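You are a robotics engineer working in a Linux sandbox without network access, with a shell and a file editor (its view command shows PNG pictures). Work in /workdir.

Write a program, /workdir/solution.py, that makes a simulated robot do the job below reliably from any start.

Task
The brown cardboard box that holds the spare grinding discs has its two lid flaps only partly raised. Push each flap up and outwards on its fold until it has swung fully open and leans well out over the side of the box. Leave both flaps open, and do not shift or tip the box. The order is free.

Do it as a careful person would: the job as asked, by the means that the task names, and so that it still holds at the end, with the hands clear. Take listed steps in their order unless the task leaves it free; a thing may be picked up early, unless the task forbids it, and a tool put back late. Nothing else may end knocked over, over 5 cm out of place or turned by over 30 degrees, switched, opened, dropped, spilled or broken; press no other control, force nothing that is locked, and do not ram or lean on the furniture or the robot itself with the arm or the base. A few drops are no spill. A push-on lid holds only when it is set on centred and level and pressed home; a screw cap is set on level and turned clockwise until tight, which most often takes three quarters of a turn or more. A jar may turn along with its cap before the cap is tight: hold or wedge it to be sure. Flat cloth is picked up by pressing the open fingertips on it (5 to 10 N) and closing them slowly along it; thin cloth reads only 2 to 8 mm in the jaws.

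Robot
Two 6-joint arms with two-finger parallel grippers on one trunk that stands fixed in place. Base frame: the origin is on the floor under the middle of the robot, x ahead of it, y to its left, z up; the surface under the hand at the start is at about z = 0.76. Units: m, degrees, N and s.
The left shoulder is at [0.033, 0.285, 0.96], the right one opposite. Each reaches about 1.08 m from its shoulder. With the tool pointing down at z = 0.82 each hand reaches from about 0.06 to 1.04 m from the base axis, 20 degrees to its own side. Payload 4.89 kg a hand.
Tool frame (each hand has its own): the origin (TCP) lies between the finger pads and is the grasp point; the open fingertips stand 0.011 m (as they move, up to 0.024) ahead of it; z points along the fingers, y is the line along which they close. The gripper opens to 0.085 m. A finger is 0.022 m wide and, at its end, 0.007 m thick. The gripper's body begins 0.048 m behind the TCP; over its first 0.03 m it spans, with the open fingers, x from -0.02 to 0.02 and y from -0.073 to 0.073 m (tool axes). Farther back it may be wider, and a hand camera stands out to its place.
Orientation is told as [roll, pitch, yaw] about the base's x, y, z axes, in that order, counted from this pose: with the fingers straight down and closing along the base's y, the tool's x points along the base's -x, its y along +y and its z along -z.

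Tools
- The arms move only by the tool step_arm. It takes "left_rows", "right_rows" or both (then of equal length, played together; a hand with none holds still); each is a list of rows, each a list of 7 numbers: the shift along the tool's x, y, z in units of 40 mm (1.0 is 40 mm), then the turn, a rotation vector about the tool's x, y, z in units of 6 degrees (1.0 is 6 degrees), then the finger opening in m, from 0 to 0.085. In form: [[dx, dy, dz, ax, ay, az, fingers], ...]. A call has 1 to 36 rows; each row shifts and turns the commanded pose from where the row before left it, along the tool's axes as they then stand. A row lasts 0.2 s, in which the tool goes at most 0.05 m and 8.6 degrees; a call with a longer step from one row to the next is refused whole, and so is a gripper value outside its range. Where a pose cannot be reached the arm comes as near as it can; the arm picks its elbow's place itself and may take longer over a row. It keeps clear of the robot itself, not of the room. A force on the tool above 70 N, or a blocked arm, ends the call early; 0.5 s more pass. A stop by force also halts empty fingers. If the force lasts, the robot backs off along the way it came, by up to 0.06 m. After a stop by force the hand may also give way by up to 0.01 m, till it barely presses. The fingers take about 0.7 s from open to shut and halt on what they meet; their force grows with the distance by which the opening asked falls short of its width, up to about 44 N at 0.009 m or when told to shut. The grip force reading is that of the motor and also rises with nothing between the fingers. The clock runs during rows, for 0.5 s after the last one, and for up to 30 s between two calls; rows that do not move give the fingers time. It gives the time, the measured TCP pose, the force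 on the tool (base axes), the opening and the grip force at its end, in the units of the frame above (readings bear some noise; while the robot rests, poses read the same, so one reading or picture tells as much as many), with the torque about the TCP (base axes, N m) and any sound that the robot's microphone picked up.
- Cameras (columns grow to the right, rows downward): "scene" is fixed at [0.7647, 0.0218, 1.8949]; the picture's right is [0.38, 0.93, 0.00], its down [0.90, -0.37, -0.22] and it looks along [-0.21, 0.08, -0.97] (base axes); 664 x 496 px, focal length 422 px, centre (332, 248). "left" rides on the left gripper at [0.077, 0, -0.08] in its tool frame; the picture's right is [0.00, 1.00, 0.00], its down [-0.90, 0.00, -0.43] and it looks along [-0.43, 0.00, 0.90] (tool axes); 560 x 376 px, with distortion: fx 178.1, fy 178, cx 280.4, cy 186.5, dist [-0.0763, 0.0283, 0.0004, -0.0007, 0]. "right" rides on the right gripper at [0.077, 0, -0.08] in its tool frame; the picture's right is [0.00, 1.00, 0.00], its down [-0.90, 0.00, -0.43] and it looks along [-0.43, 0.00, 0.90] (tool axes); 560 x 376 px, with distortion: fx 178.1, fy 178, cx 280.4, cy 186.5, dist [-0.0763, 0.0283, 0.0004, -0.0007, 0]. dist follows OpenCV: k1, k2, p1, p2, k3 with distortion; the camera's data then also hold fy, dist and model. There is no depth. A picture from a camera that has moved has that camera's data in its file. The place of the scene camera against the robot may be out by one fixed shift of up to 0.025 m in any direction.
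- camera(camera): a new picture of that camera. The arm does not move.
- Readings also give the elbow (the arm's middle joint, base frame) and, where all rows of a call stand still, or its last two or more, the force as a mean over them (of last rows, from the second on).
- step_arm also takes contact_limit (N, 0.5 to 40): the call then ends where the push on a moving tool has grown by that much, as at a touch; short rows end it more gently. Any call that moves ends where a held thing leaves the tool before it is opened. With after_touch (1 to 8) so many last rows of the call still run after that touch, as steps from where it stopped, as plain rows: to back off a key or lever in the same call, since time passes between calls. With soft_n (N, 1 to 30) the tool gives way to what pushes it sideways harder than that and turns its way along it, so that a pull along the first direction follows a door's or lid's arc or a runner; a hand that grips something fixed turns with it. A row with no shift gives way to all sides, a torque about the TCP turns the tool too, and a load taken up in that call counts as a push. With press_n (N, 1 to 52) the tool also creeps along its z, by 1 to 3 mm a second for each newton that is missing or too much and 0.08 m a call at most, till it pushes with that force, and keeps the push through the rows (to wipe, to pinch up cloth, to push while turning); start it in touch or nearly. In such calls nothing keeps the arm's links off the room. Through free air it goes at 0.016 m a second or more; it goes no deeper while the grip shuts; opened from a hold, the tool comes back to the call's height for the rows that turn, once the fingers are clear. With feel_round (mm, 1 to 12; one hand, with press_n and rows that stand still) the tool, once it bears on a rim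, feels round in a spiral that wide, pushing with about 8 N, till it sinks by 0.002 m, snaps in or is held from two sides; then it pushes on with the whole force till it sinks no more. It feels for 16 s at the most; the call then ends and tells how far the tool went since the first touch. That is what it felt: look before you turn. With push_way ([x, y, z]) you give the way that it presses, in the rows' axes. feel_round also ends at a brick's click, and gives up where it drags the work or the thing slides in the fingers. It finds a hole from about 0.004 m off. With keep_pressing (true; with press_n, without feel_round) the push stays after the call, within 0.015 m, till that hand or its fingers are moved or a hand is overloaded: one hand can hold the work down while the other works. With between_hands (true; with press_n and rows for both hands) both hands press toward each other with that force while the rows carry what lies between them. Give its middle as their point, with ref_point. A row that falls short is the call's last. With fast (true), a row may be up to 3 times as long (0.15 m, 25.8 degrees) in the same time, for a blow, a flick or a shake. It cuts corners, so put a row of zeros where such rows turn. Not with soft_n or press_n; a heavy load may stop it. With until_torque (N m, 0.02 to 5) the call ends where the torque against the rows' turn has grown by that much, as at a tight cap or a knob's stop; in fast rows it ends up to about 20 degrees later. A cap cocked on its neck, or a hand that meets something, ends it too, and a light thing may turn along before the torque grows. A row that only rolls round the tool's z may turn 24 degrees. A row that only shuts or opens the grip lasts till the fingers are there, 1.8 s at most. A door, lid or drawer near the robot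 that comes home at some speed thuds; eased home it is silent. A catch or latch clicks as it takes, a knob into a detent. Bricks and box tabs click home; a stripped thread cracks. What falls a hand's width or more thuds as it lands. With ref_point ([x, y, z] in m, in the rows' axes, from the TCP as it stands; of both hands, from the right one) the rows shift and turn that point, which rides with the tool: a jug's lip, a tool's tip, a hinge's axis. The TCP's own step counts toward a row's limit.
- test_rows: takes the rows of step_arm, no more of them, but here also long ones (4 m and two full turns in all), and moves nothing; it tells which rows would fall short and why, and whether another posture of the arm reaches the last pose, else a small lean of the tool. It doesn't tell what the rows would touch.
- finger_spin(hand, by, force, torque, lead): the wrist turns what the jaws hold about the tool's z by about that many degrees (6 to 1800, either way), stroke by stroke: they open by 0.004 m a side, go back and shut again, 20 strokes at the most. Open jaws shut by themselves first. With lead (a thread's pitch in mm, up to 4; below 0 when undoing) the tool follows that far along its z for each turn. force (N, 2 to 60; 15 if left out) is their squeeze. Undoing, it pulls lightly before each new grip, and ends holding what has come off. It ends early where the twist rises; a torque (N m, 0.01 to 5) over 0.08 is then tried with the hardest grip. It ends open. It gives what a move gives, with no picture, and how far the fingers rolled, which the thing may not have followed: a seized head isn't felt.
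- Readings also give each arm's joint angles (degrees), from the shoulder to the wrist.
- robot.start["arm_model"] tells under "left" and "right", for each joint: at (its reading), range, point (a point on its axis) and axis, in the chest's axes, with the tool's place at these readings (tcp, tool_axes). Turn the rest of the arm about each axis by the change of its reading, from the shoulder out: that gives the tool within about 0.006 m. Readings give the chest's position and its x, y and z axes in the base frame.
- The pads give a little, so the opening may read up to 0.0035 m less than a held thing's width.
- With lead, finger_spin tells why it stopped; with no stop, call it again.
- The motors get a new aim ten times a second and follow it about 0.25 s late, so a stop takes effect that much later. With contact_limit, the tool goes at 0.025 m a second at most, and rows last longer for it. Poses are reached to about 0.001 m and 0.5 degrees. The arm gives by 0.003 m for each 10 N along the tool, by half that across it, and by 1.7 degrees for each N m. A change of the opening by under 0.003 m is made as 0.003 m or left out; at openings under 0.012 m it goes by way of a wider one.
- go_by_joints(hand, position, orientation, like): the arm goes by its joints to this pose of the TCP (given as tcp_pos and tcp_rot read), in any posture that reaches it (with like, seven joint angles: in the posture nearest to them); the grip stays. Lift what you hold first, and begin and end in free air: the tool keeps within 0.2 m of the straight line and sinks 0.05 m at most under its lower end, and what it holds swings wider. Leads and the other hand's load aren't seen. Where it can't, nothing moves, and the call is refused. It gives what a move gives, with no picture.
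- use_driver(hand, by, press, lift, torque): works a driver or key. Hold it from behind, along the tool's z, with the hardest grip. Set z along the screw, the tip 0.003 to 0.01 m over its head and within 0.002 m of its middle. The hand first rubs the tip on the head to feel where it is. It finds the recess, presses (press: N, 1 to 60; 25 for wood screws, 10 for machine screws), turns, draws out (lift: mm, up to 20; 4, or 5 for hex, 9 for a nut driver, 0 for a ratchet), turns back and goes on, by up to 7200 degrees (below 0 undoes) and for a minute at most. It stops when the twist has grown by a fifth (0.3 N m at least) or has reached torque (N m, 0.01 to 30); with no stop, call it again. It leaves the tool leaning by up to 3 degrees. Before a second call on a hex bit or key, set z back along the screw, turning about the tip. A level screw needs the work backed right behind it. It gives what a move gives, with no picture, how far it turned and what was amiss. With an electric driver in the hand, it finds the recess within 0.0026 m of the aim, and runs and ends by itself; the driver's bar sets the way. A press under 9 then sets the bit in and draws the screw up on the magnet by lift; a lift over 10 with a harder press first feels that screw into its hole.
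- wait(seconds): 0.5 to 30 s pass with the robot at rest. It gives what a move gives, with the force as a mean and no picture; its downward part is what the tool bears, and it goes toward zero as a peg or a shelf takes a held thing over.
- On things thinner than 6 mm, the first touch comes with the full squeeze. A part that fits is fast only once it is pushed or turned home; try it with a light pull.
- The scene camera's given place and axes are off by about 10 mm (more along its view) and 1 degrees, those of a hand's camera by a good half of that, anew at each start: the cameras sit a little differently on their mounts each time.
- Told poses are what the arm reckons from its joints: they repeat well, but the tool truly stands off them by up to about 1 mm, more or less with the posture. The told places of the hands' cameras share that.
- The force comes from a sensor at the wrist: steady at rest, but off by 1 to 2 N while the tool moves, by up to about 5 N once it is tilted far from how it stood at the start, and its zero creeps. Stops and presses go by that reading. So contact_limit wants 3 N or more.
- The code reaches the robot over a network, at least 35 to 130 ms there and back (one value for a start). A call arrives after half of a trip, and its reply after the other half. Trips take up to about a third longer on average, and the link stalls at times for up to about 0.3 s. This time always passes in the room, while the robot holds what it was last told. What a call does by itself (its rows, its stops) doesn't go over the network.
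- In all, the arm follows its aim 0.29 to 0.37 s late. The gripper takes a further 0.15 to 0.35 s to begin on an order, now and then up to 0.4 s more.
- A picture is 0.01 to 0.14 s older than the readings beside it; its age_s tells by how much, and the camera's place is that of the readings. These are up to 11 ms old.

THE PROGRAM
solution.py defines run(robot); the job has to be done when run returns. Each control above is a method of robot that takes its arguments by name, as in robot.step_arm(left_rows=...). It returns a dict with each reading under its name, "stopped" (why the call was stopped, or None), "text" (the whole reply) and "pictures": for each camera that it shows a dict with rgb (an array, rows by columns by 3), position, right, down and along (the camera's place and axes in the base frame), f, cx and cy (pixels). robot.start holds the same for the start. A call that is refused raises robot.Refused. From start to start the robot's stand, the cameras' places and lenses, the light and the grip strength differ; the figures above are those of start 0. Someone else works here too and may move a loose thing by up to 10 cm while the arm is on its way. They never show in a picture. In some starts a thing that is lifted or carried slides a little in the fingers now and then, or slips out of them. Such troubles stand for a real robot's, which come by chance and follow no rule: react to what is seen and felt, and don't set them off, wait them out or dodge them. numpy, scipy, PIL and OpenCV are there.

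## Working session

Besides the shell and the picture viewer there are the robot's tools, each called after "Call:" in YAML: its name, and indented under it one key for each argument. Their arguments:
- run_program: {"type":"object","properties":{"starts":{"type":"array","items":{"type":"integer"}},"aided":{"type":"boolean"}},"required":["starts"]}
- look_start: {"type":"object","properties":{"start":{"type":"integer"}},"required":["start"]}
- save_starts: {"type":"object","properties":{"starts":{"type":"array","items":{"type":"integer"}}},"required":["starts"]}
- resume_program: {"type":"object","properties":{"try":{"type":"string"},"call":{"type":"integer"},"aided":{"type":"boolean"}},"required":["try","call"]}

Start 0 reads:
t: 0.0
left_tcp_pos: [0.4244, 0.212, 1.2695]
left_tcp_rot: [0.0, 0.0, 0.0]
left_wrist_force: [0.0, 0.0, 0.0]
left_wrist_torque: [0.0, 0.0, 0.0]
left_opening: 0.0853
left_finger_force: 0.1
left_joint angles: [11.1, -9.7, 0.0, 79.9, 70.3, 90.0, 11.1]
left_elbow: [-0.0109, 0.427, 1.3789]
right_tcp_pos: [0.4585, -0.1208, 1.2105]
right_tcp_rot: [0.0, -0.1, 0.0]
right_wrist_force: [0.0, 0.0, 0.0]
right_wrist_torque: [0.0, 0.0, 0.0]
right_opening: 0.0853
right_finger_force: 0.1
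right_joint angles: [21.3, -0.9, 0.0, 80.9, 80.2, 90.0, 21.3]
right_elbow: [0.051, -0.416, 1.385]
chest position: [-0.0, 0.0001, 0.96]
chest axes: [[1.0, -0.0002, 0.0], [0.0002, 1.0, 0.0], [0.0, 0.0, 1.0]]
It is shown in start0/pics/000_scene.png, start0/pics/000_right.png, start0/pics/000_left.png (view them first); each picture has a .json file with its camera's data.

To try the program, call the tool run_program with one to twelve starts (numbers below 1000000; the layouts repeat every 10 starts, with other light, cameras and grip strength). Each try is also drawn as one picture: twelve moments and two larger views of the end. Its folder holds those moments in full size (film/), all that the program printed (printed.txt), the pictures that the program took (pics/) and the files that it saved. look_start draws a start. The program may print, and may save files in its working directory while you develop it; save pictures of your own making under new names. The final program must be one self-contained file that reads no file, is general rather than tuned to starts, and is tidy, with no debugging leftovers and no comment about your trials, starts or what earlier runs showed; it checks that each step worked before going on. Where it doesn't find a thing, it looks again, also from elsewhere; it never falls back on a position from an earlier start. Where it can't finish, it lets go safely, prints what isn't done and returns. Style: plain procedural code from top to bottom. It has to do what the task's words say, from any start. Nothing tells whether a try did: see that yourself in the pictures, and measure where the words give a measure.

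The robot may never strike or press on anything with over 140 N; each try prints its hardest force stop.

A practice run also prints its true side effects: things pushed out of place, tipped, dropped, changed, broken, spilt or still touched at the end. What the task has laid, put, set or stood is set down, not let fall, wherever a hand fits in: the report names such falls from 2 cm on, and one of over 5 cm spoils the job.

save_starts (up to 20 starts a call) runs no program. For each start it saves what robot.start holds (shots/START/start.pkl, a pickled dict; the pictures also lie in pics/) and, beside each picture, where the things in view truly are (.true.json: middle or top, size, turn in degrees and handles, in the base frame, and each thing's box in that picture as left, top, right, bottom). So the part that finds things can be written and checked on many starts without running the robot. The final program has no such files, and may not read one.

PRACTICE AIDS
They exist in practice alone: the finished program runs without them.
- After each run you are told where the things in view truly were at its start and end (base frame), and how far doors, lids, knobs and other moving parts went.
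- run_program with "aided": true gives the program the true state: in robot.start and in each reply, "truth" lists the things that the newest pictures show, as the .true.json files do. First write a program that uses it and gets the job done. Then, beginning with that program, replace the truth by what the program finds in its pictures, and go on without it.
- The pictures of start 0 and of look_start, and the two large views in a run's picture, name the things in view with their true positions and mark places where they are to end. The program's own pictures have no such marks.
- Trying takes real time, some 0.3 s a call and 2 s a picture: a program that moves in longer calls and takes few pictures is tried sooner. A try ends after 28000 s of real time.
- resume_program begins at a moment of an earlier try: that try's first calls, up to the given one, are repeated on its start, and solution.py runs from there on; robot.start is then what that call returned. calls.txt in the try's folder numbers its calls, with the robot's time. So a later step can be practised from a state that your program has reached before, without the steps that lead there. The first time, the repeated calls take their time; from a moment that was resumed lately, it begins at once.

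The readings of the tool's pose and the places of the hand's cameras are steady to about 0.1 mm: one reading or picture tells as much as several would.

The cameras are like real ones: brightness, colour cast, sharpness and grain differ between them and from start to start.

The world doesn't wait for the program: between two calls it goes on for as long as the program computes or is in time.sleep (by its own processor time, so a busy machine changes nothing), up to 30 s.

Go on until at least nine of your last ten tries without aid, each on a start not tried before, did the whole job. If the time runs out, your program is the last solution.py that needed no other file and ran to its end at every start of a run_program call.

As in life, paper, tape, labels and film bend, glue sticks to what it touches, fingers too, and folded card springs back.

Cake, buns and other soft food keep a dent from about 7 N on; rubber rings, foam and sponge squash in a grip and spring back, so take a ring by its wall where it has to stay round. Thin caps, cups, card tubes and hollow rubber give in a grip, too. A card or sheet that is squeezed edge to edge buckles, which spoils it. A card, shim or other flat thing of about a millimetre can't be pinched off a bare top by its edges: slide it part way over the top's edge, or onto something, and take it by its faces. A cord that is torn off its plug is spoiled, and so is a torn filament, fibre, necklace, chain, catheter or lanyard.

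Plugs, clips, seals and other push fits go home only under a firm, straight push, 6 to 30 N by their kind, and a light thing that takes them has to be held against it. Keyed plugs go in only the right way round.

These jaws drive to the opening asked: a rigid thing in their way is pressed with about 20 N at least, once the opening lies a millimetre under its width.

```bash
cd /workdir; ls -laR . | head -50; cat start0/pics/*.json
```

```text
.:
total 16
drwxr-xr-x  4 agent agent 4096 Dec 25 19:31 .
drwxr-xr-x 22 root  root  4096 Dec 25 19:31 ..
drwxr-xr-x  2 agent agent 4096 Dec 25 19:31 pics
drwxr-xr-x  3 agent agent 4096 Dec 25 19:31 start0

./pics:
total 8
drwxr-xr-x 2 agent agent 4096 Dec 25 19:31 .
drwxr-xr-x 4 agent agent 4096 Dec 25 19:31 ..

./start0:
total 12
drwxr-xr-x 3 agent agent 4096 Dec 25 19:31 .
drwxr-xr-x 4 agent agent 4096 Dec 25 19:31 ..
drwxr-xr-x 2 agent agent 4096 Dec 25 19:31 pics

./start0/pics:
total 1256
drwxr-xr-x 2 agent agent   4096 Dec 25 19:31 .
drwxr-xr-x 3 agent agent   4096 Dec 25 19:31 ..
-rw-r--r-- 1 agent agent    274 Jan  1  1970 000_left.json
-rw-r--r-- 1 agent agent 330552 Jan  1  1970 000_left.png
-rw-r--r-- 1 agent agent    273 Jan  1  1970 000_right.json
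-rw-r--r-- 1 agent agent 336836 Jan  1  1970 000_right.png
-rw-r--r-- 1 agent agent    197 Jan  1  1970 000_scene.json
-rw-r--r-- 1 agent agent 591498 Jan  1  1970 000_scene.png
{"position": [0.3468, 0.2123, 1.3495], "right": [0.0007, 1.0, 0.0005], "down": [0.9028, -0.0008, 0.4303], "along": [0.4303, 0.0001, -0.9028], "f": 178.1, "cx": 280.4, "cy": 186.5, "fy": 178.0, "dist": [-0.0763, 0.0283, 0.0004, -0.0007, 0], "model": "radial", "age_s": 0.016}{"position": [0.3818, -0.1204, 1.2909], "right": [0.0005, 1.0, 0.001], "down": [0.9022, -0.0009, 0.4313], "along": [0.4313, 0.0006, -0.9022], "f": 178.1, "cx": 280.4, "cy": 186.5, "fy": 178.0, "dist": [-0.0763, 0.0283, 0.0004, -0.0007, 0], "model": "radial", "age_s": 0.02}{"position": [0.7647, 0.0218, 1.8949], "right": [0.3778, 0.9259, 0.0], "down": [0.9027, -0.3683, -0.2226], "along": [-0.2061, 0.0841, -0.9749], "f": 422.3, "cx": 332.0, "cy": 248.0, "age_s": 0.059}
```

View /workdir/start0/pics/000_scene.png

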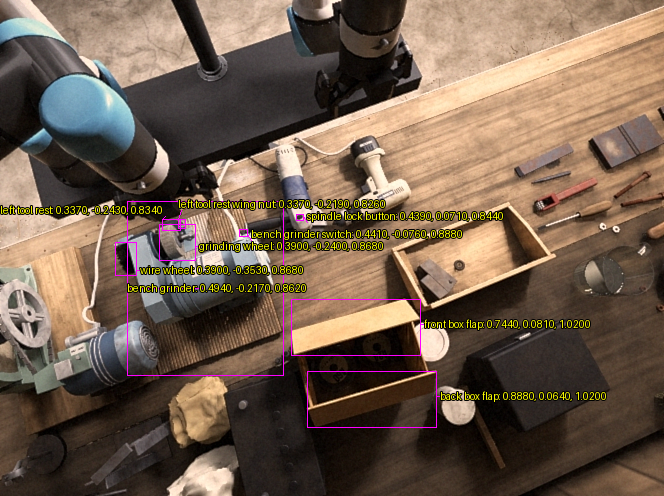

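View /workdir/start0/pics/000_right.png

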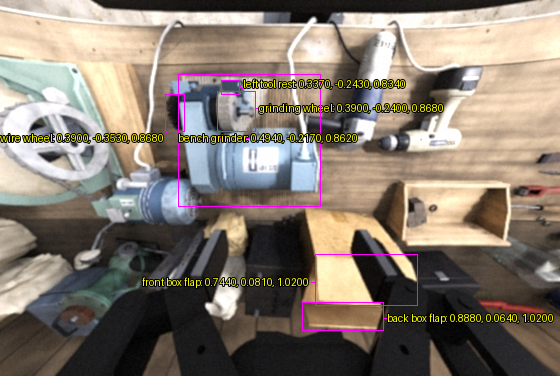

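View /workdir/start0/pics/000_left.png

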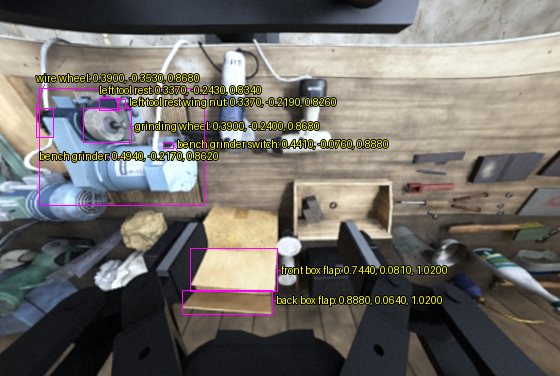

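Call:
save_starts:
  starts: [0,1,2,3,4,5,6,7,8,9,10,11,12,13,14,15,16,17,18,19]

```text
shots/0: start.pkl, pics/000_scene.true.json, pics/000_right.true.json, pics/000_left.true.json
shots/1: start.pkl, pics/000_scene.true.json, pics/000_right.true.json, pics/000_left.true.json
shots/2: start.pkl, pics/000_scene.true.json, pics/000_right.true.json, pics/000_left.true.json
shots/3: start.pkl, pics/000_scene.true.json, pics/000_right.true.json, pics/000_left.true.json
shots/4: start.pkl, pics/000_scene.true.json, pics/000_right.true.json, pics/000_left.true.json
shots/5: start.pkl, pics/000_scene.true.json, pics/000_right.true.json, pics/000_left.true.json
shots/6: start.pkl, pics/000_scene.true.json, pics/000_right.true.json, pics/000_left.true.json
shots/7: start.pkl, pics/000_scene.true.json, pics/000_right.true.json, pics/000_left.true.json
shots/8: start.pkl, pics/000_scene.true.json, pics/000_right.true.json, pics/000_left.true.json
shots/9: start.pkl, pics/000_scene.true.json, pics/000_right.true.json, pics/000_left.true.json
shots/10: start.pkl, pics/000_scene.true.json, pics/000_right.true.json, pics/000_left.true.json
shots/11: start.pkl, pics/000_scene.true.json, pics/000_right.true.json, pics/000_left.true.json
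shots/12: start.pkl, pics/000_scene.true.json, pics/000_right.true.json, pics/000_left.true.json
shots/13: start.pkl, pics/000_scene.true.json, pics/000_right.true.json, pics/000_left.true.json
shots/14: start.pkl, pics/000_scene.true.json, pics/000_right.true.json, pics/000_left.true.json
shots/15: start.pkl, pics/000_scene.true.json, pics/000_right.true.json, pics/000_left.true.json
shots/16: start.pkl, pics/000_scene.true.json, pics/000_right.true.json, pics/000_left.true.json
shots/17: start.pkl, pics/000_scene.true.json, pics/000_right.true.json, pics/000_left.true.json
shots/18: start.pkl, pics/000_scene.true.json, pics/000_right.true.json, pics/000_left.true.json
shots/19: start.pkl, pics/000_scene.true.json, pics/000_right.true.json, pics/000_left.true.json
```

```bash
cd /workdir; ls -R shots | head -40; nproc; free -g; python3 -c "import cv2, scipy, numpy; print(cv2.__version__, scipy.__version__, numpy.__version__)"; pip list 2>/dev/null
```

```text
shots:
0
1
10
11
12
13
14
15
16
17
18
19
2
3
4
5
6
7
8
9

shots/0:
pics
start.pkl

shots/0/pics:
000_left.json
000_left.png
000_left.true.json
000_right.json
000_right.png
000_right.true.json
000_scene.json
000_scene.png
000_scene.true.json

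shots/1:
pics
start.pkl
2
               total        used        free      shared  buff/cache   available
Mem:               3           0           3           0           0           3
Swap:              0           0           0
4.12.0 1.16.1 2.3.5
```

```bash
cd /workdir; cat shots/0/pics/000_scene.true.json; echo; python3 -c "
import pickle
d=pickle.load(open('shots/0/start.pkl','rb'))
for k,v in d.items():
    if k=='pictures':
        for c,p in v.items(): print(c,{a:(b if a!='rgb' else b.shape) for a,b in p.items()})
    else: print(k,':',v)
"
```

```text
{"time_s": 0.0, "things": [{"name": "front box flap", "centre": [0.744, 0.081, 1.02], "handles": [[0.764, 0.078, 1.058]], "moves": "turns", "axis": [-0.11, -0.99, 0.0], "pivot": [0.722, 0.083, 0.98], "now": 60.0, "shut_open": [0.0, 150.0], "box": [291, 299, 420, 355]}, {"name": "back box flap", "centre": [0.888, 0.064, 1.02], "handles": [[0.868, 0.066, 1.058]], "moves": "turns", "axis": [0.11, 0.99, 0.0], "pivot": [0.91, 0.062, 0.98], "now": 60.0, "shut_open": [0.0, 150.0], "box": [307, 371, 436, 427]}, {"name": "bench grinder switch", "centre": [0.441, -0.076, 0.888], "handles": [[0.438, -0.076, 0.888]], "moves": "turns", "axis": [0.96, 0.0, -0.28], "pivot": [0.449, -0.076, 0.885], "now": 0.0, "shut_open": [0.0, 60.0], "box": [239, 229, 247, 236]}, {"name": "grinding wheel", "centre": [0.39, -0.24, 0.868], "moves": "turns", "axis": [0.0, -1.0, 0.0], "pivot": [0.39, -0.3, 0.868], "now": 0.0, "shut_open": [0.0, 360.0], "box": [159, 224, 195, 260]}, {"name": "bench grinder", "centre": [0.494, -0.217, 0.862], "size": [0.358, 0.385, 0.204], "yaw": -90.0, "tilt": 0, "foot_top_z": [0.76, 0.964], "box": [127, 201, 283, 375]}, {"name": "left tool rest", "centre": [0.337, -0.243, 0.834], "handles": [[0.324, -0.243, 0.834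]], "moves": "turns", "axis": [0.0, -1.0, 0.0], "pivot": [0.337, -0.224, 0.83], "now": 0.0, "shut_open": [0.0, 20.0], "box": [162, 219, 180, 230]}, {"name": "spindle lock button", "centre": [0.439, 0.071, 0.844], "moves": "slides", "axis": [0.0, 0.0, -1.0], "now": -0.0, "shut_open": [0.0, 0.003], "box": [296, 214, 303, 220]}, {"name": "left tool rest wing nut", "centre": [0.337, -0.219, 0.826], "handles": [[0.337, -0.215, 0.826]], "moves": "turns", "axis": [0.0, 1.0, 0.0], "pivot": [0.337, -0.224, 0.826], "now": 0.0, "shut_open": [0.0, 180.0], "box": [178, 219, 185, 228]}, {"name": "wire wheel", "centre": [0.39, -0.353, 0.868], "moves": "turns", "axis": [0.0, -1.0, 0.0], "pivot": [0.39, -0.353, 0.868], "now": 0.0, "shut_open": [0.0, 360.0], "box": [115, 242, 136, 275]}]}
stopped : None
text : t: 0.0
left_tcp_pos: [0.4244, 0.212, 1.2695]
left_tcp_rot: [0.0, 0.0, 0.0]
left_wrist_force: [0.0, 0.0, 0.0]
left_wrist_torque: [0.0, 0.0, 0.0]
left_opening: 0.0853
left_finger_force: 0.1
left_joint angles: [11.1, -9.7, 0.0, 79.9, 70.3, 90.0, 11.1]
left_elbow: [-0.0109, 0.427, 1.3789]
right_tcp_pos: [0.4585, -0.1208, 1.2105]
right_tcp_rot: [0.0, -0.1, 0.0]
right_wrist_force: [0.0, 0.0, 0.0]
right_wrist_torque: [0.0, 0.0, 0.0]
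right_opening: 0.0853
right_finger_force: 0.1
right_joint angles: [21.3, -0.9, 0.0, 80.9, 80.2, 90.0, 21.3]
right_elbow: [0.051, -0.416, 1.385]
chest position: [-0.0, 0.0001, 0.96]
chest axes: [[1.0, -0.0002, 0.0], [0.0002, 1.0, 0.0], [0.0, 0.0, 1.0]]
t : 0.0
left_tcp_pos : [0.4244, 0.212, 1.2695]
left_tcp_rot : [0.0, 0.0, 0.0]
left_wrist_force : [0.0, 0.0, 0.0]
left_wrist_torque : [0.0, 0.0, 0.0]
left_opening : 0.0853
left_finger_force : 0.1
left_joint angles : [11.1, -9.7, 0.0, 79.9, 70.3, 90.0, 11.1]
left_elbow : [-0.0109, 0.427, 1.3789]
right_tcp_pos : [0.4585, -0.1208, 1.2105]
right_tcp_rot : [0.0, -0.1, 0.0]
right_wrist_force : [0.0, 0.0, 0.0]
right_wrist_torque : [0.0, 0.0, 0.0]
right_opening : 0.0853
right_finger_force : 0.1
right_joint angles : [21.3, -0.9, 0.0, 80.9, 80.2, 90.0, 21.3]
right_elbow : [0.051, -0.416, 1.385]
chest position : [-0.0, 0.0001, 0.96]
chest axes : [[1.0, -0.0002, 0.0], [0.0002, 1.0, 0.0], [0.0, 0.0, 1.0]]
scene {'position': array([0.7647, 0.0218, 1.8949]), 'right': array([0.3778, 0.9259, 0.    ]), 'down': array([ 0.9027, -0.3683, -0.2226]), 'along': array([-0.2061,  0.0841, -0.9749]), 'f': 422.3, 'cx': 332.0, 'cy': 248.0, 'age_s': 0.059, 'rgb': (496, 664, 3)}
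right {'position': array([ 0.3818, -0.1204,  1.2909]), 'right': array([5.e-04, 1.e+00, 1.e-03]), 'down': array([ 9.022e-01, -9.000e-04,  4.313e-01]), 'along': array([ 4.313e-01,  6.000e-04, -9.022e-01]), 'f': 178.1, 'cx': 280.4, 'cy': 186.5, 'fy': 178.0, 'dist': array([-0.0763,  0.0283,  0.0004, -0.0007,  0.    ]), 'model': 'radial', 'age_s': 0.02, 'rgb': (376, 560, 3)}
left {'position': array([0.3468, 0.2123, 1.3495]), 'right': array([7.e-04, 1.e+00, 5.e-04]), 'down': array([ 9.028e-01, -8.000e-04,  4.303e-01]), 'along': array([ 4.303e-01,  1.000e-04, -9.028e-01]), 'f': 178.1, 'cx': 280.4, 'cy': 186.5, 'fy': 178.0, 'dist': array([-0.0763,  0.0283,  0.0004, -0.0007,  0.    ]), 'model': 'radial', 'age_s': 0.016, 'rgb': (376, 560, 3)}
arm_model : {'left': {'at': [11.09, -9.69, 0.0, 79.93, 70.25, 90.0, 11.08], 'range': [[-170.0, 170.0], [-95.0, 112.0], [0.0, 0.0], [2.0, 164.0], [-66.0, 273.0], [-170.0, 170.0], [-175.0, 175.0]], 'point': [[0.06, 0.42, 0.0], [0.0335, 0.2846, 0.0], [0.0335, 0.2846, 0.0], [-0.0116, 0.4269, 0.4189], [0.3505, 0.3559, 0.5515], [0.326, 0.2313, 0.5515], [0.4242, 0.2121, 0.4515]], 'axis': [[0.0, 0.0, -1.0], [0.1924, 0.9813, 0.0], [0.0, 0.0, 0.0], [0.1924, 0.9813, 0.0], [-0.1924, -0.9813, 0.0], [0.9813, -0.1924, 0.0003], [-0.0003, 0.0, 1.0]], 'slides': [False, False, False, False, False, False, False], 'tcp': [0.4242, 0.2121, 0.3095], 'tool_axes': [[-1.0, 0.0002, -0.0003], [0.0002, 1.0, 0.0], [0.0003, 0.0, -1.0]]}, 'right': {'at': [21.3, -0.86, 0.0, 80.94, 80.16, 89.99, 21.3], 'range': [[-170.0, 170.0], [-95.0, 112.0], [0.0, 0.0], [2.0, 164.0], [-66.0, 273.0], [-170.0, 170.0], [-175.0, 175.0]], 'point': [[0.06, -0.42, 0.0], [0.0099, -0.2914, 0.0], [0.0099, -0.2914, 0.0], [0.0515, -0.4158, 0.425], [0.4113, -0.2756, 0.4925], [0.3651, -0.1572, 0.4925], [0.4584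, -0.1209, 0.3926]], 'axis': [[0.0, 0.0, 1.0], [-0.3632, 0.9317, 0.0], [0.0, 0.0, 0.0], [-0.3632, 0.9317, 0.0], [0.3632, -0.9317, 0.0], [-0.9317, -0.3632, -0.0014], [0.0013, 0.0007, -1.0]], 'slides': [False, False, False, False, False, False, False], 'tcp': [0.4586, -0.1208, 0.2506], 'tool_axes': [[-1.0, 0.0, -0.0013], [0.0, 1.0, 0.0007], [0.0013, 0.0007, -1.0]]}}
```

```bash
cd /workdir; python3 -c "
import cv2, numpy as np
for g in range(0,10,4):
    ims=[cv2.imread(f'shots/{i}/pics/000_scene.png') for i in range(g,g+4)]
    cv2.imwrite(f'pics/m{g}.png',np.vstack([np.hstack(ims[:2]),np.hstack(ims[2:])]))
"
```

```text
(no output)
```

View /workdir/pics/m0.png

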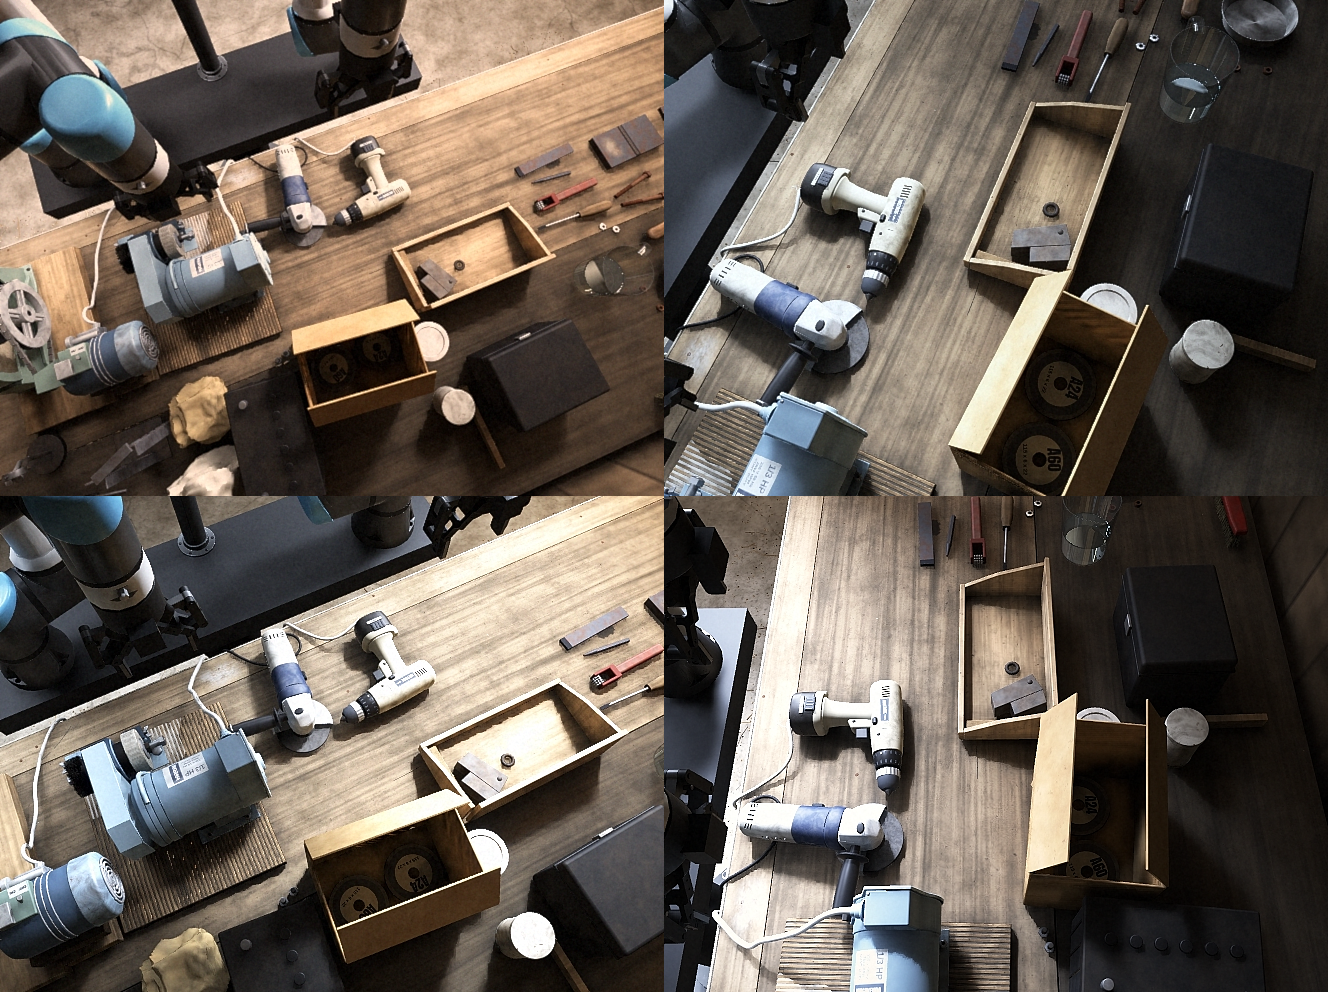

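View /workdir/pics/m4.png

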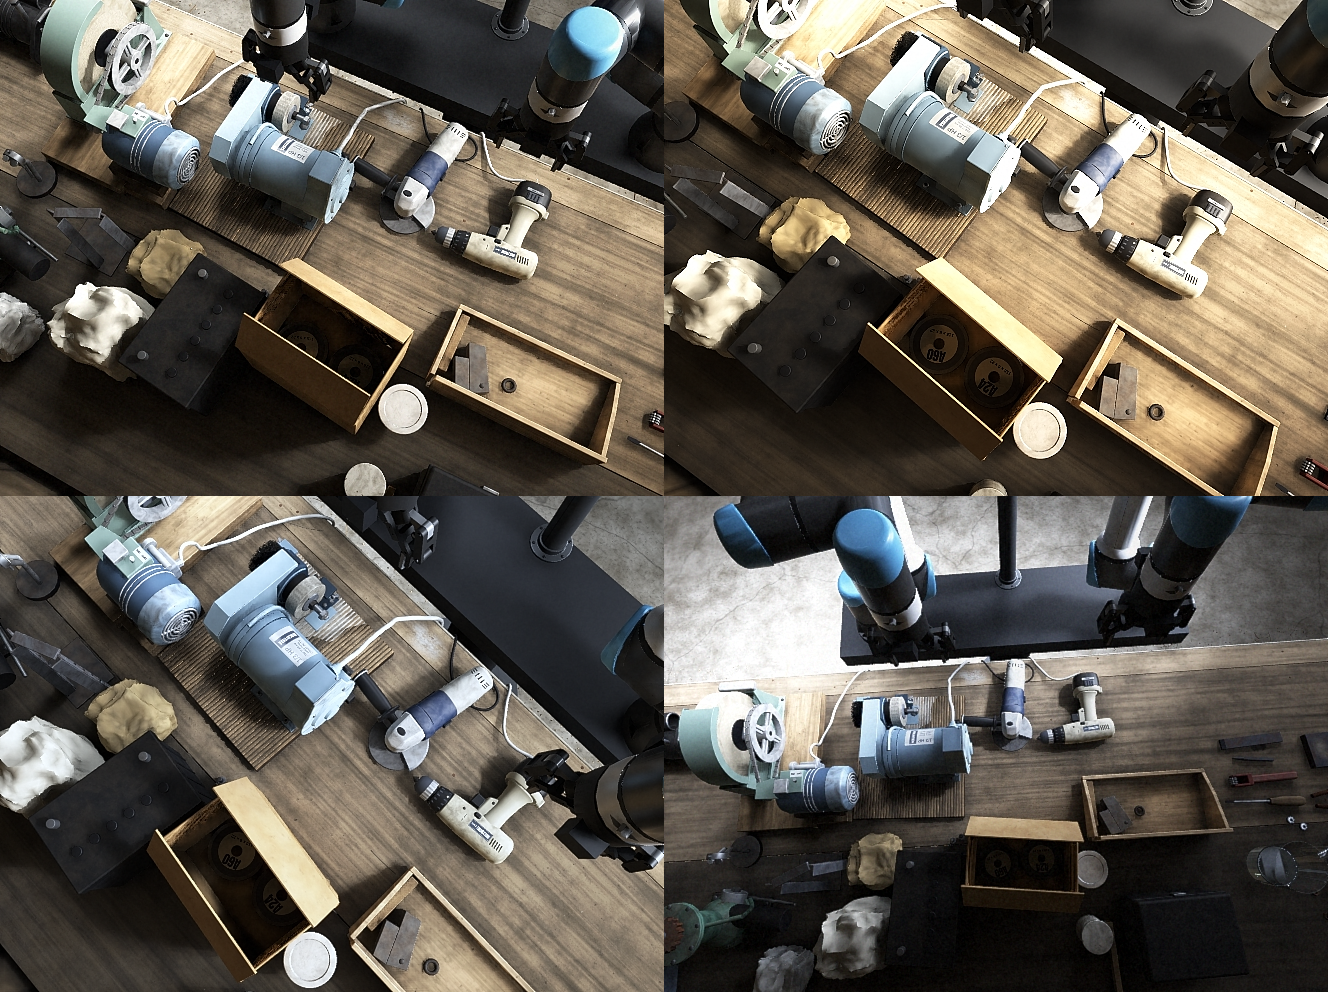

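View /workdir/pics/m8.png

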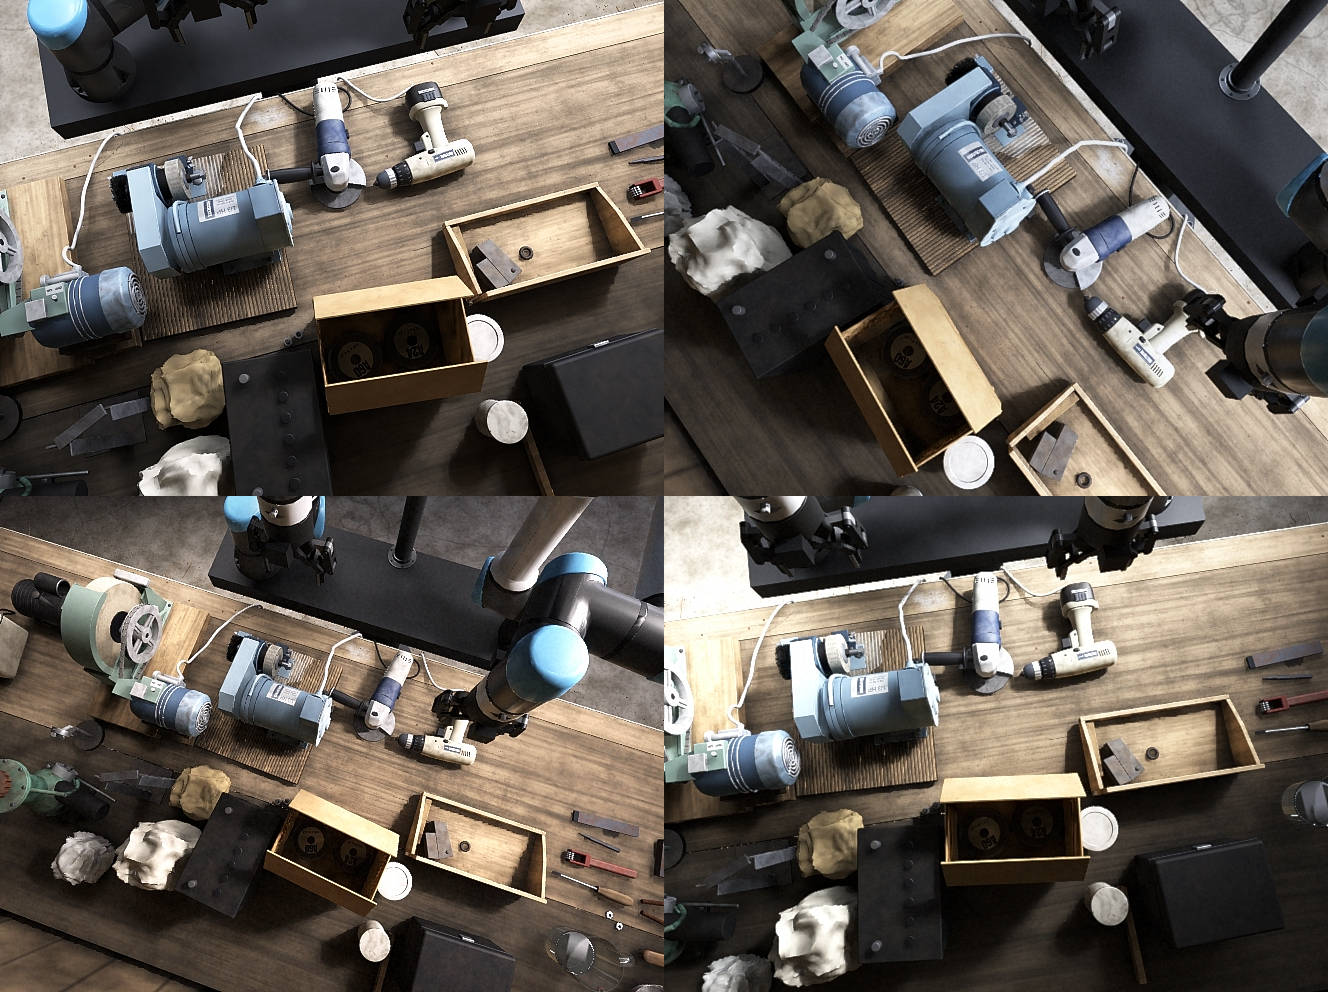

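```bash
cd /workdir; python3 -c "
import json,pickle,numpy as np
for i in range(20):
    d=pickle.load(open(f'shots/{i}/start.pkl','rb'))
    t=json.load(open(f'shots/{i}/pics/000_scene.true.json'))
    print(i,d['left_tcp_pos'],d['left_tcp_rot'],d['right_tcp_pos'],d['right_tcp_rot'],d['chest position'],d['scene']['position'],d['scene']['f'],d['left']['f'],d['left']['rgb'].shape,d['scene']['rgb'].shape)
    for th in t['things']:
        if 'flap' in th['name'] or 'box' in th['name']: print('    ',{k:v for k,v in th.items() if k not in('moves',)})
"
```

```text
Traceback (most recent call last):
  File "<string>", line 6, in <module>
    print(i,d['left_tcp_pos'],d['left_tcp_rot'],d['right_tcp_pos'],d['right_tcp_rot'],d['chest position'],d['scene']['position'],d['scene']['f'],d['left']['f'],d['left']['rgb'].shape,d['scene']['rgb'].shape)
                                                                                                          ~^^^^^^^^^
KeyError: 'scene'
```

```bash
cd /workdir; python3 -c "
import json,pickle,numpy as np
for i in range(20):
    d=pickle.load(open(f'shots/{i}/start.pkl','rb'))
    p=d['pictures']
    t=json.load(open(f'shots/{i}/pics/000_scene.true.json'))
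    print(i,d['left_tcp_pos'],d['left_tcp_rot'],d['right_tcp_pos'],d['right_tcp_rot'],d['chest position'],p['scene']['position'],p['scene']['f'],p['left']['f'],p['left']['rgb'].shape,p['scene']['rgb'].shape)
    for th in t['things']:
        if 'flap' in th['name'] or 'box' in th['name']: print('    ',{k:v for k,v in th.items() if k not in('moves','box')})
"
```

```text
0 [0.4244, 0.212, 1.2695] [0.0, 0.0, 0.0] [0.4585, -0.1208, 1.2105] [0.0, -0.1, 0.0] [-0.0, 0.0001, 0.96] [0.7647 0.0218 1.8949] 422.3 178.1 (376, 560, 3) (496, 664, 3)
     {'name': 'front box flap', 'centre': [0.744, 0.081, 1.02], 'handles': [[0.764, 0.078, 1.058]], 'axis': [-0.11, -0.99, 0.0], 'pivot': [0.722, 0.083, 0.98], 'now': 60.0, 'shut_open': [0.0, 150.0]}
     {'name': 'back box flap', 'centre': [0.888, 0.064, 1.02], 'handles': [[0.868, 0.066, 1.058]], 'axis': [0.11, 0.99, 0.0], 'pivot': [0.91, 0.062, 0.98], 'now': 60.0, 'shut_open': [0.0, 150.0]}
1 [0.4524, 0.1433, 1.2375] [0.0, 0.0, 0.1] [0.4954, -0.2622, 1.2241] [0.0, 0.0, -0.1] [0.0001, 0.0, 0.9601] [ 0.7975 -0.2488  1.8667] 681.4 178.1 (376, 560, 3) (496, 664, 3)
     {'name': 'front box flap', 'centre': [0.744, -0.019, 1.02], 'handles': [[0.764, -0.022, 1.058]], 'axis': [-0.11, -0.99, 0.0], 'pivot': [0.722, -0.017, 0.98], 'now': 60.0, 'shut_open': [0.0, 150.0]}
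     {'name': 'back box flap', 'centre': [0.888, -0.036, 1.02], 'handles': [[0.868, -0.034, 1.058]], 'axis': [0.11, 0.99, 0.0], 'pivot': [0.91, -0.038, 0.98], 'now': 60.0, 'shut_open': [0.0, 150.0]}
2 [0.4872, 0.2774, 1.2561] [0.0, 0.0, 0.0] [0.444, -0.1682, 1.2134] [0.0, 0.0, -0.1] [-0.0, 0.0002, 0.9598] [ 0.8856 -0.1387  1.8609] 564.6 178.1 (376, 560, 3) (496, 664, 3)
     {'name': 'front box flap', 'centre': [0.744, 0.031, 1.02], 'handles': [[0.764, 0.028, 1.058]], 'axis': [-0.11, -0.99, 0.0], 'pivot': [0.722, 0.033, 0.98], 'now': 60.0, 'shut_open': [0.0, 150.0]}
     {'name': 'back box flap', 'centre': [0.888, 0.014, 1.02], 'handles': [[0.868, 0.017, 1.058]], 'axis': [0.11, 0.99, 0.0], 'pivot': [0.91, 0.012, 0.98], 'now': 60.0, 'shut_open': [0.0, 150.0]}
3 [0.3519, 0.164, 1.2926] [0.0, 0.0, 0.1] [0.376, -0.0961, 1.2463] [0.0, 0.0, 0.0] [-0.0001, 0.0001, 0.96] [ 0.653  -0.2491  1.866 ] 635.8 178.1 (376, 560, 3) (496, 664, 3)
     {'name': 'front box flap', 'centre': [0.744, 0.081, 1.02], 'handles': [[0.764, 0.078, 1.058]], 'axis': [-0.11, -0.99, 0.0], 'pivot': [0.722, 0.083, 0.98], 'now': 60.0, 'shut_open': [0.0, 150.0]}
     {'name': 'back box flap', 'centre': [0.888, 0.064, 1.02], 'handles': [[0.868, 0.067, 1.058]], 'axis': [0.11, 0.99, 0.0], 'pivot': [0.91, 0.062, 0.98], 'now': 60.0, 'shut_open': [0.0, 150.0]}
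4 [0.4499, 0.1514, 1.1991] [0.0, 0.0, 0.0] [0.5056, -0.2423, 1.2001] [0.0, 0.0, 0.0] [0.0002, -0.0, 0.96] [1.0207 0.1272 2.1753] 681.4 178.1 (376, 560, 3) (496, 664, 3)
     {'name': 'front box flap', 'centre': [0.744, -0.019, 1.02], 'handles': [[0.764, -0.022, 1.058]], 'axis': [-0.11, -0.99, 0.0], 'pivot': [0.722, -0.017, 0.98], 'now': 60.0, 'shut_open': [0.0, 150.0]}
     {'name': 'back box flap', 'centre': [0.888, -0.036, 1.02], 'handles': [[0.868, -0.034, 1.058]], 'axis': [0.11, 0.99, 0.0], 'pivot': [0.91, -0.038, 0.98], 'now': 60.0, 'shut_open': [0.0, 150.0]}
5 [0.4449, 0.1651, 1.2429] [0.0, 0.0, 0.0] [0.4479, -0.1577, 1.2225] [0.0, 0.0, 0.0] [-0.0, -0.0001, 0.9599] [0.8154 0.081  1.8665] 572.4 178.1 (376, 560, 3) (496, 664, 3)
     {'name': 'front box flap', 'centre': [0.744, 0.031, 1.02], 'handles': [[0.764, 0.028, 1.058]], 'axis': [-0.11, -0.99, 0.0], 'pivot': [0.722, 0.033, 0.98], 'now': 60.0, 'shut_open': [0.0, 150.0]}
     {'name': 'back box flap', 'centre': [0.888, 0.014, 1.02], 'handles': [[0.868, 0.017, 1.058]], 'axis': [0.11, 0.99, 0.0], 'pivot': [0.91, 0.012, 0.98], 'now': 60.0, 'shut_open': [0.0, 150.0]}
6 [0.4754, 0.2973, 1.2655] [0.0, 0.0, 0.1] [0.3772, -0.0939, 1.2474] [0.1, -0.1, 0.0] [0.0001, 0.0001, 0.96] [0.6945 0.1446 1.9269] 574.9 178.1 (376, 560, 3) (496, 664, 3)
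     {'name': 'front box flap', 'centre': [0.744, 0.081, 1.02], 'handles': [[0.764, 0.078, 1.058]], 'axis': [-0.11, -0.99, 0.0], 'pivot': [0.722, 0.083, 0.98], 'now': 60.0, 'shut_open': [0.0, 150.0]}
     {'name': 'back box flap', 'centre': [0.888, 0.064, 1.02], 'handles': [[0.868, 0.067, 1.058]], 'axis': [0.11, 0.99, 0.0], 'pivot': [0.91, 0.062, 0.98], 'now': 60.0, 'shut_open': [0.0, 150.0]}
7 [0.4323, 0.1941, 1.2678] [0.0, 0.0, 0.0] [0.4305, -0.1983, 1.2383] [0.1, 0.0, 0.0] [-0.0001, -0.0001, 0.96] [ 0.8013 -0.0583  1.9011] 387.6 178.1 (376, 560, 3) (496, 664, 3)
     {'name': 'front box flap', 'centre': [0.744, -0.019, 1.02], 'handles': [[0.764, -0.022, 1.058]], 'axis': [-0.11, -0.99, 0.0], 'pivot': [0.722, -0.017, 0.98], 'now': 60.0, 'shut_open': [0.0, 150.0]}
     {'name': 'back box flap', 'centre': [0.888, -0.036, 1.02], 'handles': [[0.868, -0.034, 1.058]], 'axis': [0.11, 0.99, 0.0], 'pivot': [0.91, -0.038, 0.98], 'now': 60.0, 'shut_open': [0.0, 150.0]}
8 [0.4342, 0.191, 1.2296] [0.0, 0.0, -0.1] [0.3672, -0.1252, 1.2651] [0.0, 0.0, 0.0] [-0.0001, 0.0, 0.9599] [ 0.8347 -0.0849  1.8856] 539.6 178.1 (376, 560, 3) (496, 664, 3)
     {'name': 'front box flap', 'centre': [0.744, 0.031, 1.02], 'handles': [[0.764, 0.028, 1.058]], 'axis': [-0.11, -0.99, 0.0], 'pivot': [0.722, 0.033, 0.98], 'now': 60.0, 'shut_open': [0.0, 150.0]}
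     {'name': 'back box flap', 'centre': [0.888, 0.014, 1.02], 'handles': [[0.868, 0.016, 1.058]], 'axis': [0.11, 0.99, 0.0], 'pivot': [0.91, 0.012, 0.98], 'now': 60.0, 'shut_open': [0.0, 150.0]}
9 [0.4758, 0.2961, 1.2545] [0.0, 0.0, -0.1] [0.3633, -0.1367, 1.2888] [0.0, 0.0, 0.0] [-0.0002, -0.0, 0.9601] [0.6909 0.1347 1.9545] 569.3 178.1 (376, 560, 3) (496, 664, 3)
     {'name': 'front box flap', 'centre': [0.744, 0.081, 1.02], 'handles': [[0.764, 0.078, 1.058]], 'axis': [-0.11, -0.99, 0.0], 'pivot': [0.722, 0.083, 0.98], 'now': 60.0, 'shut_open': [0.0, 150.0]}
     {'name': 'back box flap', 'centre': [0.888, 0.064, 1.02], 'handles': [[0.868, 0.066, 1.058]], 'axis': [0.11, 0.99, 0.0], 'pivot': [0.91, 0.062, 0.98], 'now': 60.0, 'shut_open': [0.0, 150.0]}
10 [0.5117, 0.2294, 1.2124] [0.0, -0.1, -0.1] [0.3593, -0.1467, 1.2761] [0.1, 0.1, -0.1] [0.0001, 0.0001, 0.9601] [0.7464 0.0698 1.9326] 401.8 178.1 (376, 560, 3) (496, 664, 3)
     {'name': 'front box flap', 'centre': [0.744, 0.081, 1.02], 'handles': [[0.764, 0.078, 1.058]], 'axis': [-0.11, -0.99, 0.0], 'pivot': [0.722, 0.083, 0.98], 'now': 60.0, 'shut_open': [0.0, 150.0]}
     {'name': 'back box flap', 'centre': [0.888, 0.064, 1.02], 'handles': [[0.868, 0.067, 1.058]], 'axis': [0.11, 0.99, 0.0], 'pivot': [0.91, 0.062, 0.98], 'now': 60.0, 'shut_open': [0.0, 150.0]}
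11 [0.4524, 0.1442, 1.2176] [0.0, 0.0, 0.0] [0.4093, -0.2406, 1.2618] [0.0, -0.1, 0.0] [-0.0, -0.0, 0.9602] [ 0.783  -0.0426  1.9093] 496.2 178.1 (376, 560, 3) (496, 664, 3)
     {'name': 'front box flap', 'centre': [0.744, -0.019, 1.02], 'handles': [[0.764, -0.022, 1.058]], 'axis': [-0.11, -0.99, 0.0], 'pivot': [0.722, -0.017, 0.98], 'now': 60.0, 'shut_open': [0.0, 150.0]}
     {'name': 'back box flap', 'centre': [0.888, -0.036, 1.02], 'handles': [[0.868, -0.034, 1.058]], 'axis': [0.11, 0.99, 0.0], 'pivot': [0.91, -0.038, 0.98], 'now': 60.0, 'shut_open': [0.0, 150.0]}
12 [0.4412, 0.1749, 1.2396] [-0.1, 0.0, 0.0] [0.3484, -0.1708, 1.304] [0.1, 0.0, 0.0] [0.0001, 0.0, 0.96] [ 0.7261 -0.0852  1.936 ] 681.4 178.1 (376, 560, 3) (496, 664, 3)
     {'name': 'front box flap', 'centre': [0.744, 0.031, 1.02], 'handles': [[0.764, 0.028, 1.058]], 'axis': [-0.11, -0.99, 0.0], 'pivot': [0.722, 0.033, 0.98], 'now': 60.0, 'shut_open': [0.0, 150.0]}
     {'name': 'back box flap', 'centre': [0.888, 0.014, 1.02], 'handles': [[0.868, 0.017, 1.058]], 'axis': [0.11, 0.99, 0.0], 'pivot': [0.91, 0.012, 0.98], 'now': 60.0, 'shut_open': [0.0, 150.0]}
13 [0.4364, 0.186, 1.2479] [0.0, 0.0, 0.0] [0.4523, -0.1415, 1.2172] [0.0, 0.0, -0.2] [-0.0, 0.0001, 0.96] [ 0.8163 -0.0096  1.8752] 585.5 178.1 (376, 560, 3) (496, 664, 3)
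     {'name': 'front box flap', 'centre': [0.744, 0.081, 1.02], 'handles': [[0.764, 0.078, 1.058]], 'axis': [-0.11, -0.99, 0.0], 'pivot': [0.722, 0.083, 0.98], 'now': 60.0, 'shut_open': [0.0, 150.0]}
     {'name': 'back box flap', 'centre': [0.888, 0.064, 1.02], 'handles': [[0.868, 0.067, 1.058]], 'axis': [0.11, 0.99, 0.0], 'pivot': [0.91, 0.062, 0.98], 'now': 60.0, 'shut_open': [0.0, 150.0]}
14 [0.3695, 0.1185, 1.3038] [0.0, 0.0, 0.0] [0.4369, -0.1855, 1.2418] [0.1, -0.2, 0.1] [-0.0001, -0.0001, 0.9601] [0.8001 0.1849 1.88  ] 637.7 178.1 (376, 560, 3) (496, 664, 3)
     {'name': 'front box flap', 'centre': [0.744, -0.019, 1.02], 'handles': [[0.764, -0.022, 1.058]], 'axis': [-0.11, -0.99, 0.0], 'pivot': [0.722, -0.017, 0.98], 'now': 60.0, 'shut_open': [0.0, 150.0]}
     {'name': 'back box flap', 'centre': [0.888, -0.036, 1.02], 'handles': [[0.868, -0.033, 1.058]], 'axis': [0.11, 0.99, 0.0], 'pivot': [0.91, -0.038, 0.98], 'now': 60.0, 'shut_open': [0.0, 150.0]}
15 [0.3635, 0.1345, 1.2844] [0.0, 0.0, 0.0] [0.3711, -0.1152, 1.2796] [0.0, 0.0, -0.1] [0.0, -0.0, 0.96] [0.9026 0.1298 1.8565] 507.8 178.1 (376, 560, 3) (496, 664, 3)
     {'name': 'front box flap', 'centre': [0.744, 0.031, 1.02], 'handles': [[0.764, 0.028, 1.058]], 'axis': [-0.11, -0.99, 0.0], 'pivot': [0.722, 0.033, 0.98], 'now': 60.0, 'shut_open': [0.0, 150.0]}
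     {'name': 'back box flap', 'centre': [0.888, 0.014, 1.02], 'handles': [[0.868, 0.016, 1.058]], 'axis': [0.11, 0.99, 0.0], 'pivot': [0.91, 0.012, 0.98], 'now': 60.0, 'shut_open': [0.0, 150.0]}
16 [0.352, 0.1637, 1.2894] [0.0, 0.0, 0.0] [0.3727, -0.1085, 1.2376] [0.0, -0.1, 0.0] [-0.0, -0.0001, 0.9599] [0.8524 0.0793 1.8916] 450.8 178.1 (376, 560, 3) (496, 664, 3)
     {'name': 'front box flap', 'centre': [0.744, 0.081, 1.02], 'handles': [[0.764, 0.078, 1.058]], 'axis': [-0.11, -0.99, 0.0], 'pivot': [0.722, 0.083, 0.98], 'now': 60.0, 'shut_open': [0.0, 150.0]}
     {'name': 'back box flap', 'centre': [0.888, 0.064, 1.02], 'handles': [[0.868, 0.066, 1.058]], 'axis': [0.11, 0.99, 0.0], 'pivot': [0.91, 0.062, 0.98], 'now': 60.0, 'shut_open': [0.0, 150.0]}
17 [0.3643, 0.1327, 1.2997] [0.0, 0.0, -0.1] [0.3632, -0.1354, 1.3055] [0.0, 0.0, 0.0] [-0.0, -0.0002, 0.9601] [ 0.7782 -0.0572  1.9101] 378.5 178.1 (376, 560, 3) (496, 664, 3)
     {'name': 'front box flap', 'centre': [0.744, -0.019, 1.02], 'handles': [[0.764, -0.022, 1.058]], 'axis': [-0.11, -0.99, 0.0], 'pivot': [0.722, -0.017, 0.98], 'now': 60.0, 'shut_open': [0.0, 150.0]}
     {'name': 'back box flap', 'centre': [0.888, -0.036, 1.02], 'handles': [[0.868, -0.034, 1.058]], 'axis': [0.11, 0.99, 0.0], 'pivot': [0.91, -0.038, 0.98], 'now': 60.0, 'shut_open': [0.0, 150.0]}
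18 [0.5288, 0.1858, 1.1984] [0.0, 0.0, 0.0] [0.3641, -0.1345, 1.3028] [0.0, 0.0, 0.0] [-0.0001, -0.0001, 0.9598] [0.7035 0.0851 1.9289] 681.4 178.1 (376, 560, 3) (496, 664, 3)
     {'name': 'front box flap', 'centre': [0.744, 0.031, 1.02], 'handles': [[0.764, 0.028, 1.058]], 'axis': [-0.11, -0.99, 0.0], 'pivot': [0.722, 0.033, 0.98], 'now': 60.0, 'shut_open': [0.0, 150.0]}
     {'name': 'back box flap', 'centre': [0.888, 0.014, 1.02], 'handles': [[0.868, 0.016, 1.058]], 'axis': [0.11, 0.99, 0.0], 'pivot': [0.91, 0.012, 0.98], 'now': 60.0, 'shut_open': [0.0, 150.0]}
19 [0.4331, 0.1928, 1.2712] [-0.1, 0.0, 0.0] [0.3609, -0.1425, 1.2933] [0.2, 0.1, 0.0] [-0.0002, 0.0001, 0.9599] [0.9296 0.0692 1.879 ] 491.4 178.1 (376, 560, 3) (496, 664, 3)
     {'name': 'front box flap', 'centre': [0.744, 0.081, 1.02], 'handles': [[0.764, 0.078, 1.058]], 'axis': [-0.11, -0.99, 0.0], 'pivot': [0.722, 0.083, 0.98], 'now': 60.0, 'shut_open': [0.0, 150.0]}
     {'name': 'back box flap', 'centre': [0.888, 0.064, 1.02], 'handles': [[0.868, 0.067, 1.058]], 'axis': [0.11, 0.99, 0.0], 'pivot': [0.91, 0.062, 0.98], 'now': 60.0, 'shut_open': [0.0, 150.0]}
```

```bash
cd /workdir; python3 -c "
import cv2, numpy as np, json
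ims=[]
for i in (1,3,5,9,12,14):
    im=cv2.imread(f'shots/{i}/pics/000_scene.png')
    t=json.load(open(f'shots/{i}/pics/000_scene.true.json'))
    b=np.array([th['box'] for th in t['things'] if 'flap' in th['name']])
    cx=(b[:,0].min()+b[:,2].max())//2; cy=(b[:,1].min()+b[:,3].max())//2
    c=cv2.getRectSubPix(im,(280,280),(float(cx),float(cy)))
    ims.append(cv2.resize(c,(480,480),interpolation=cv2.INTER_CUBIC))
cv2.imwrite('pics/z.png',np.vstack([np.hstack(ims[:3]),np.hstack(ims[3:])]))
ims=[cv2.imread(f'shots/{i}/pics/000_{c}.png') for i in (1,2,3,7) for c in ('left','right')]
cv2.imwrite('pics/h.png',np.vstack([np.hstack(ims[k:k+2]) for k in (0,2,4,6)]))
"
```

```text
(no output)
```

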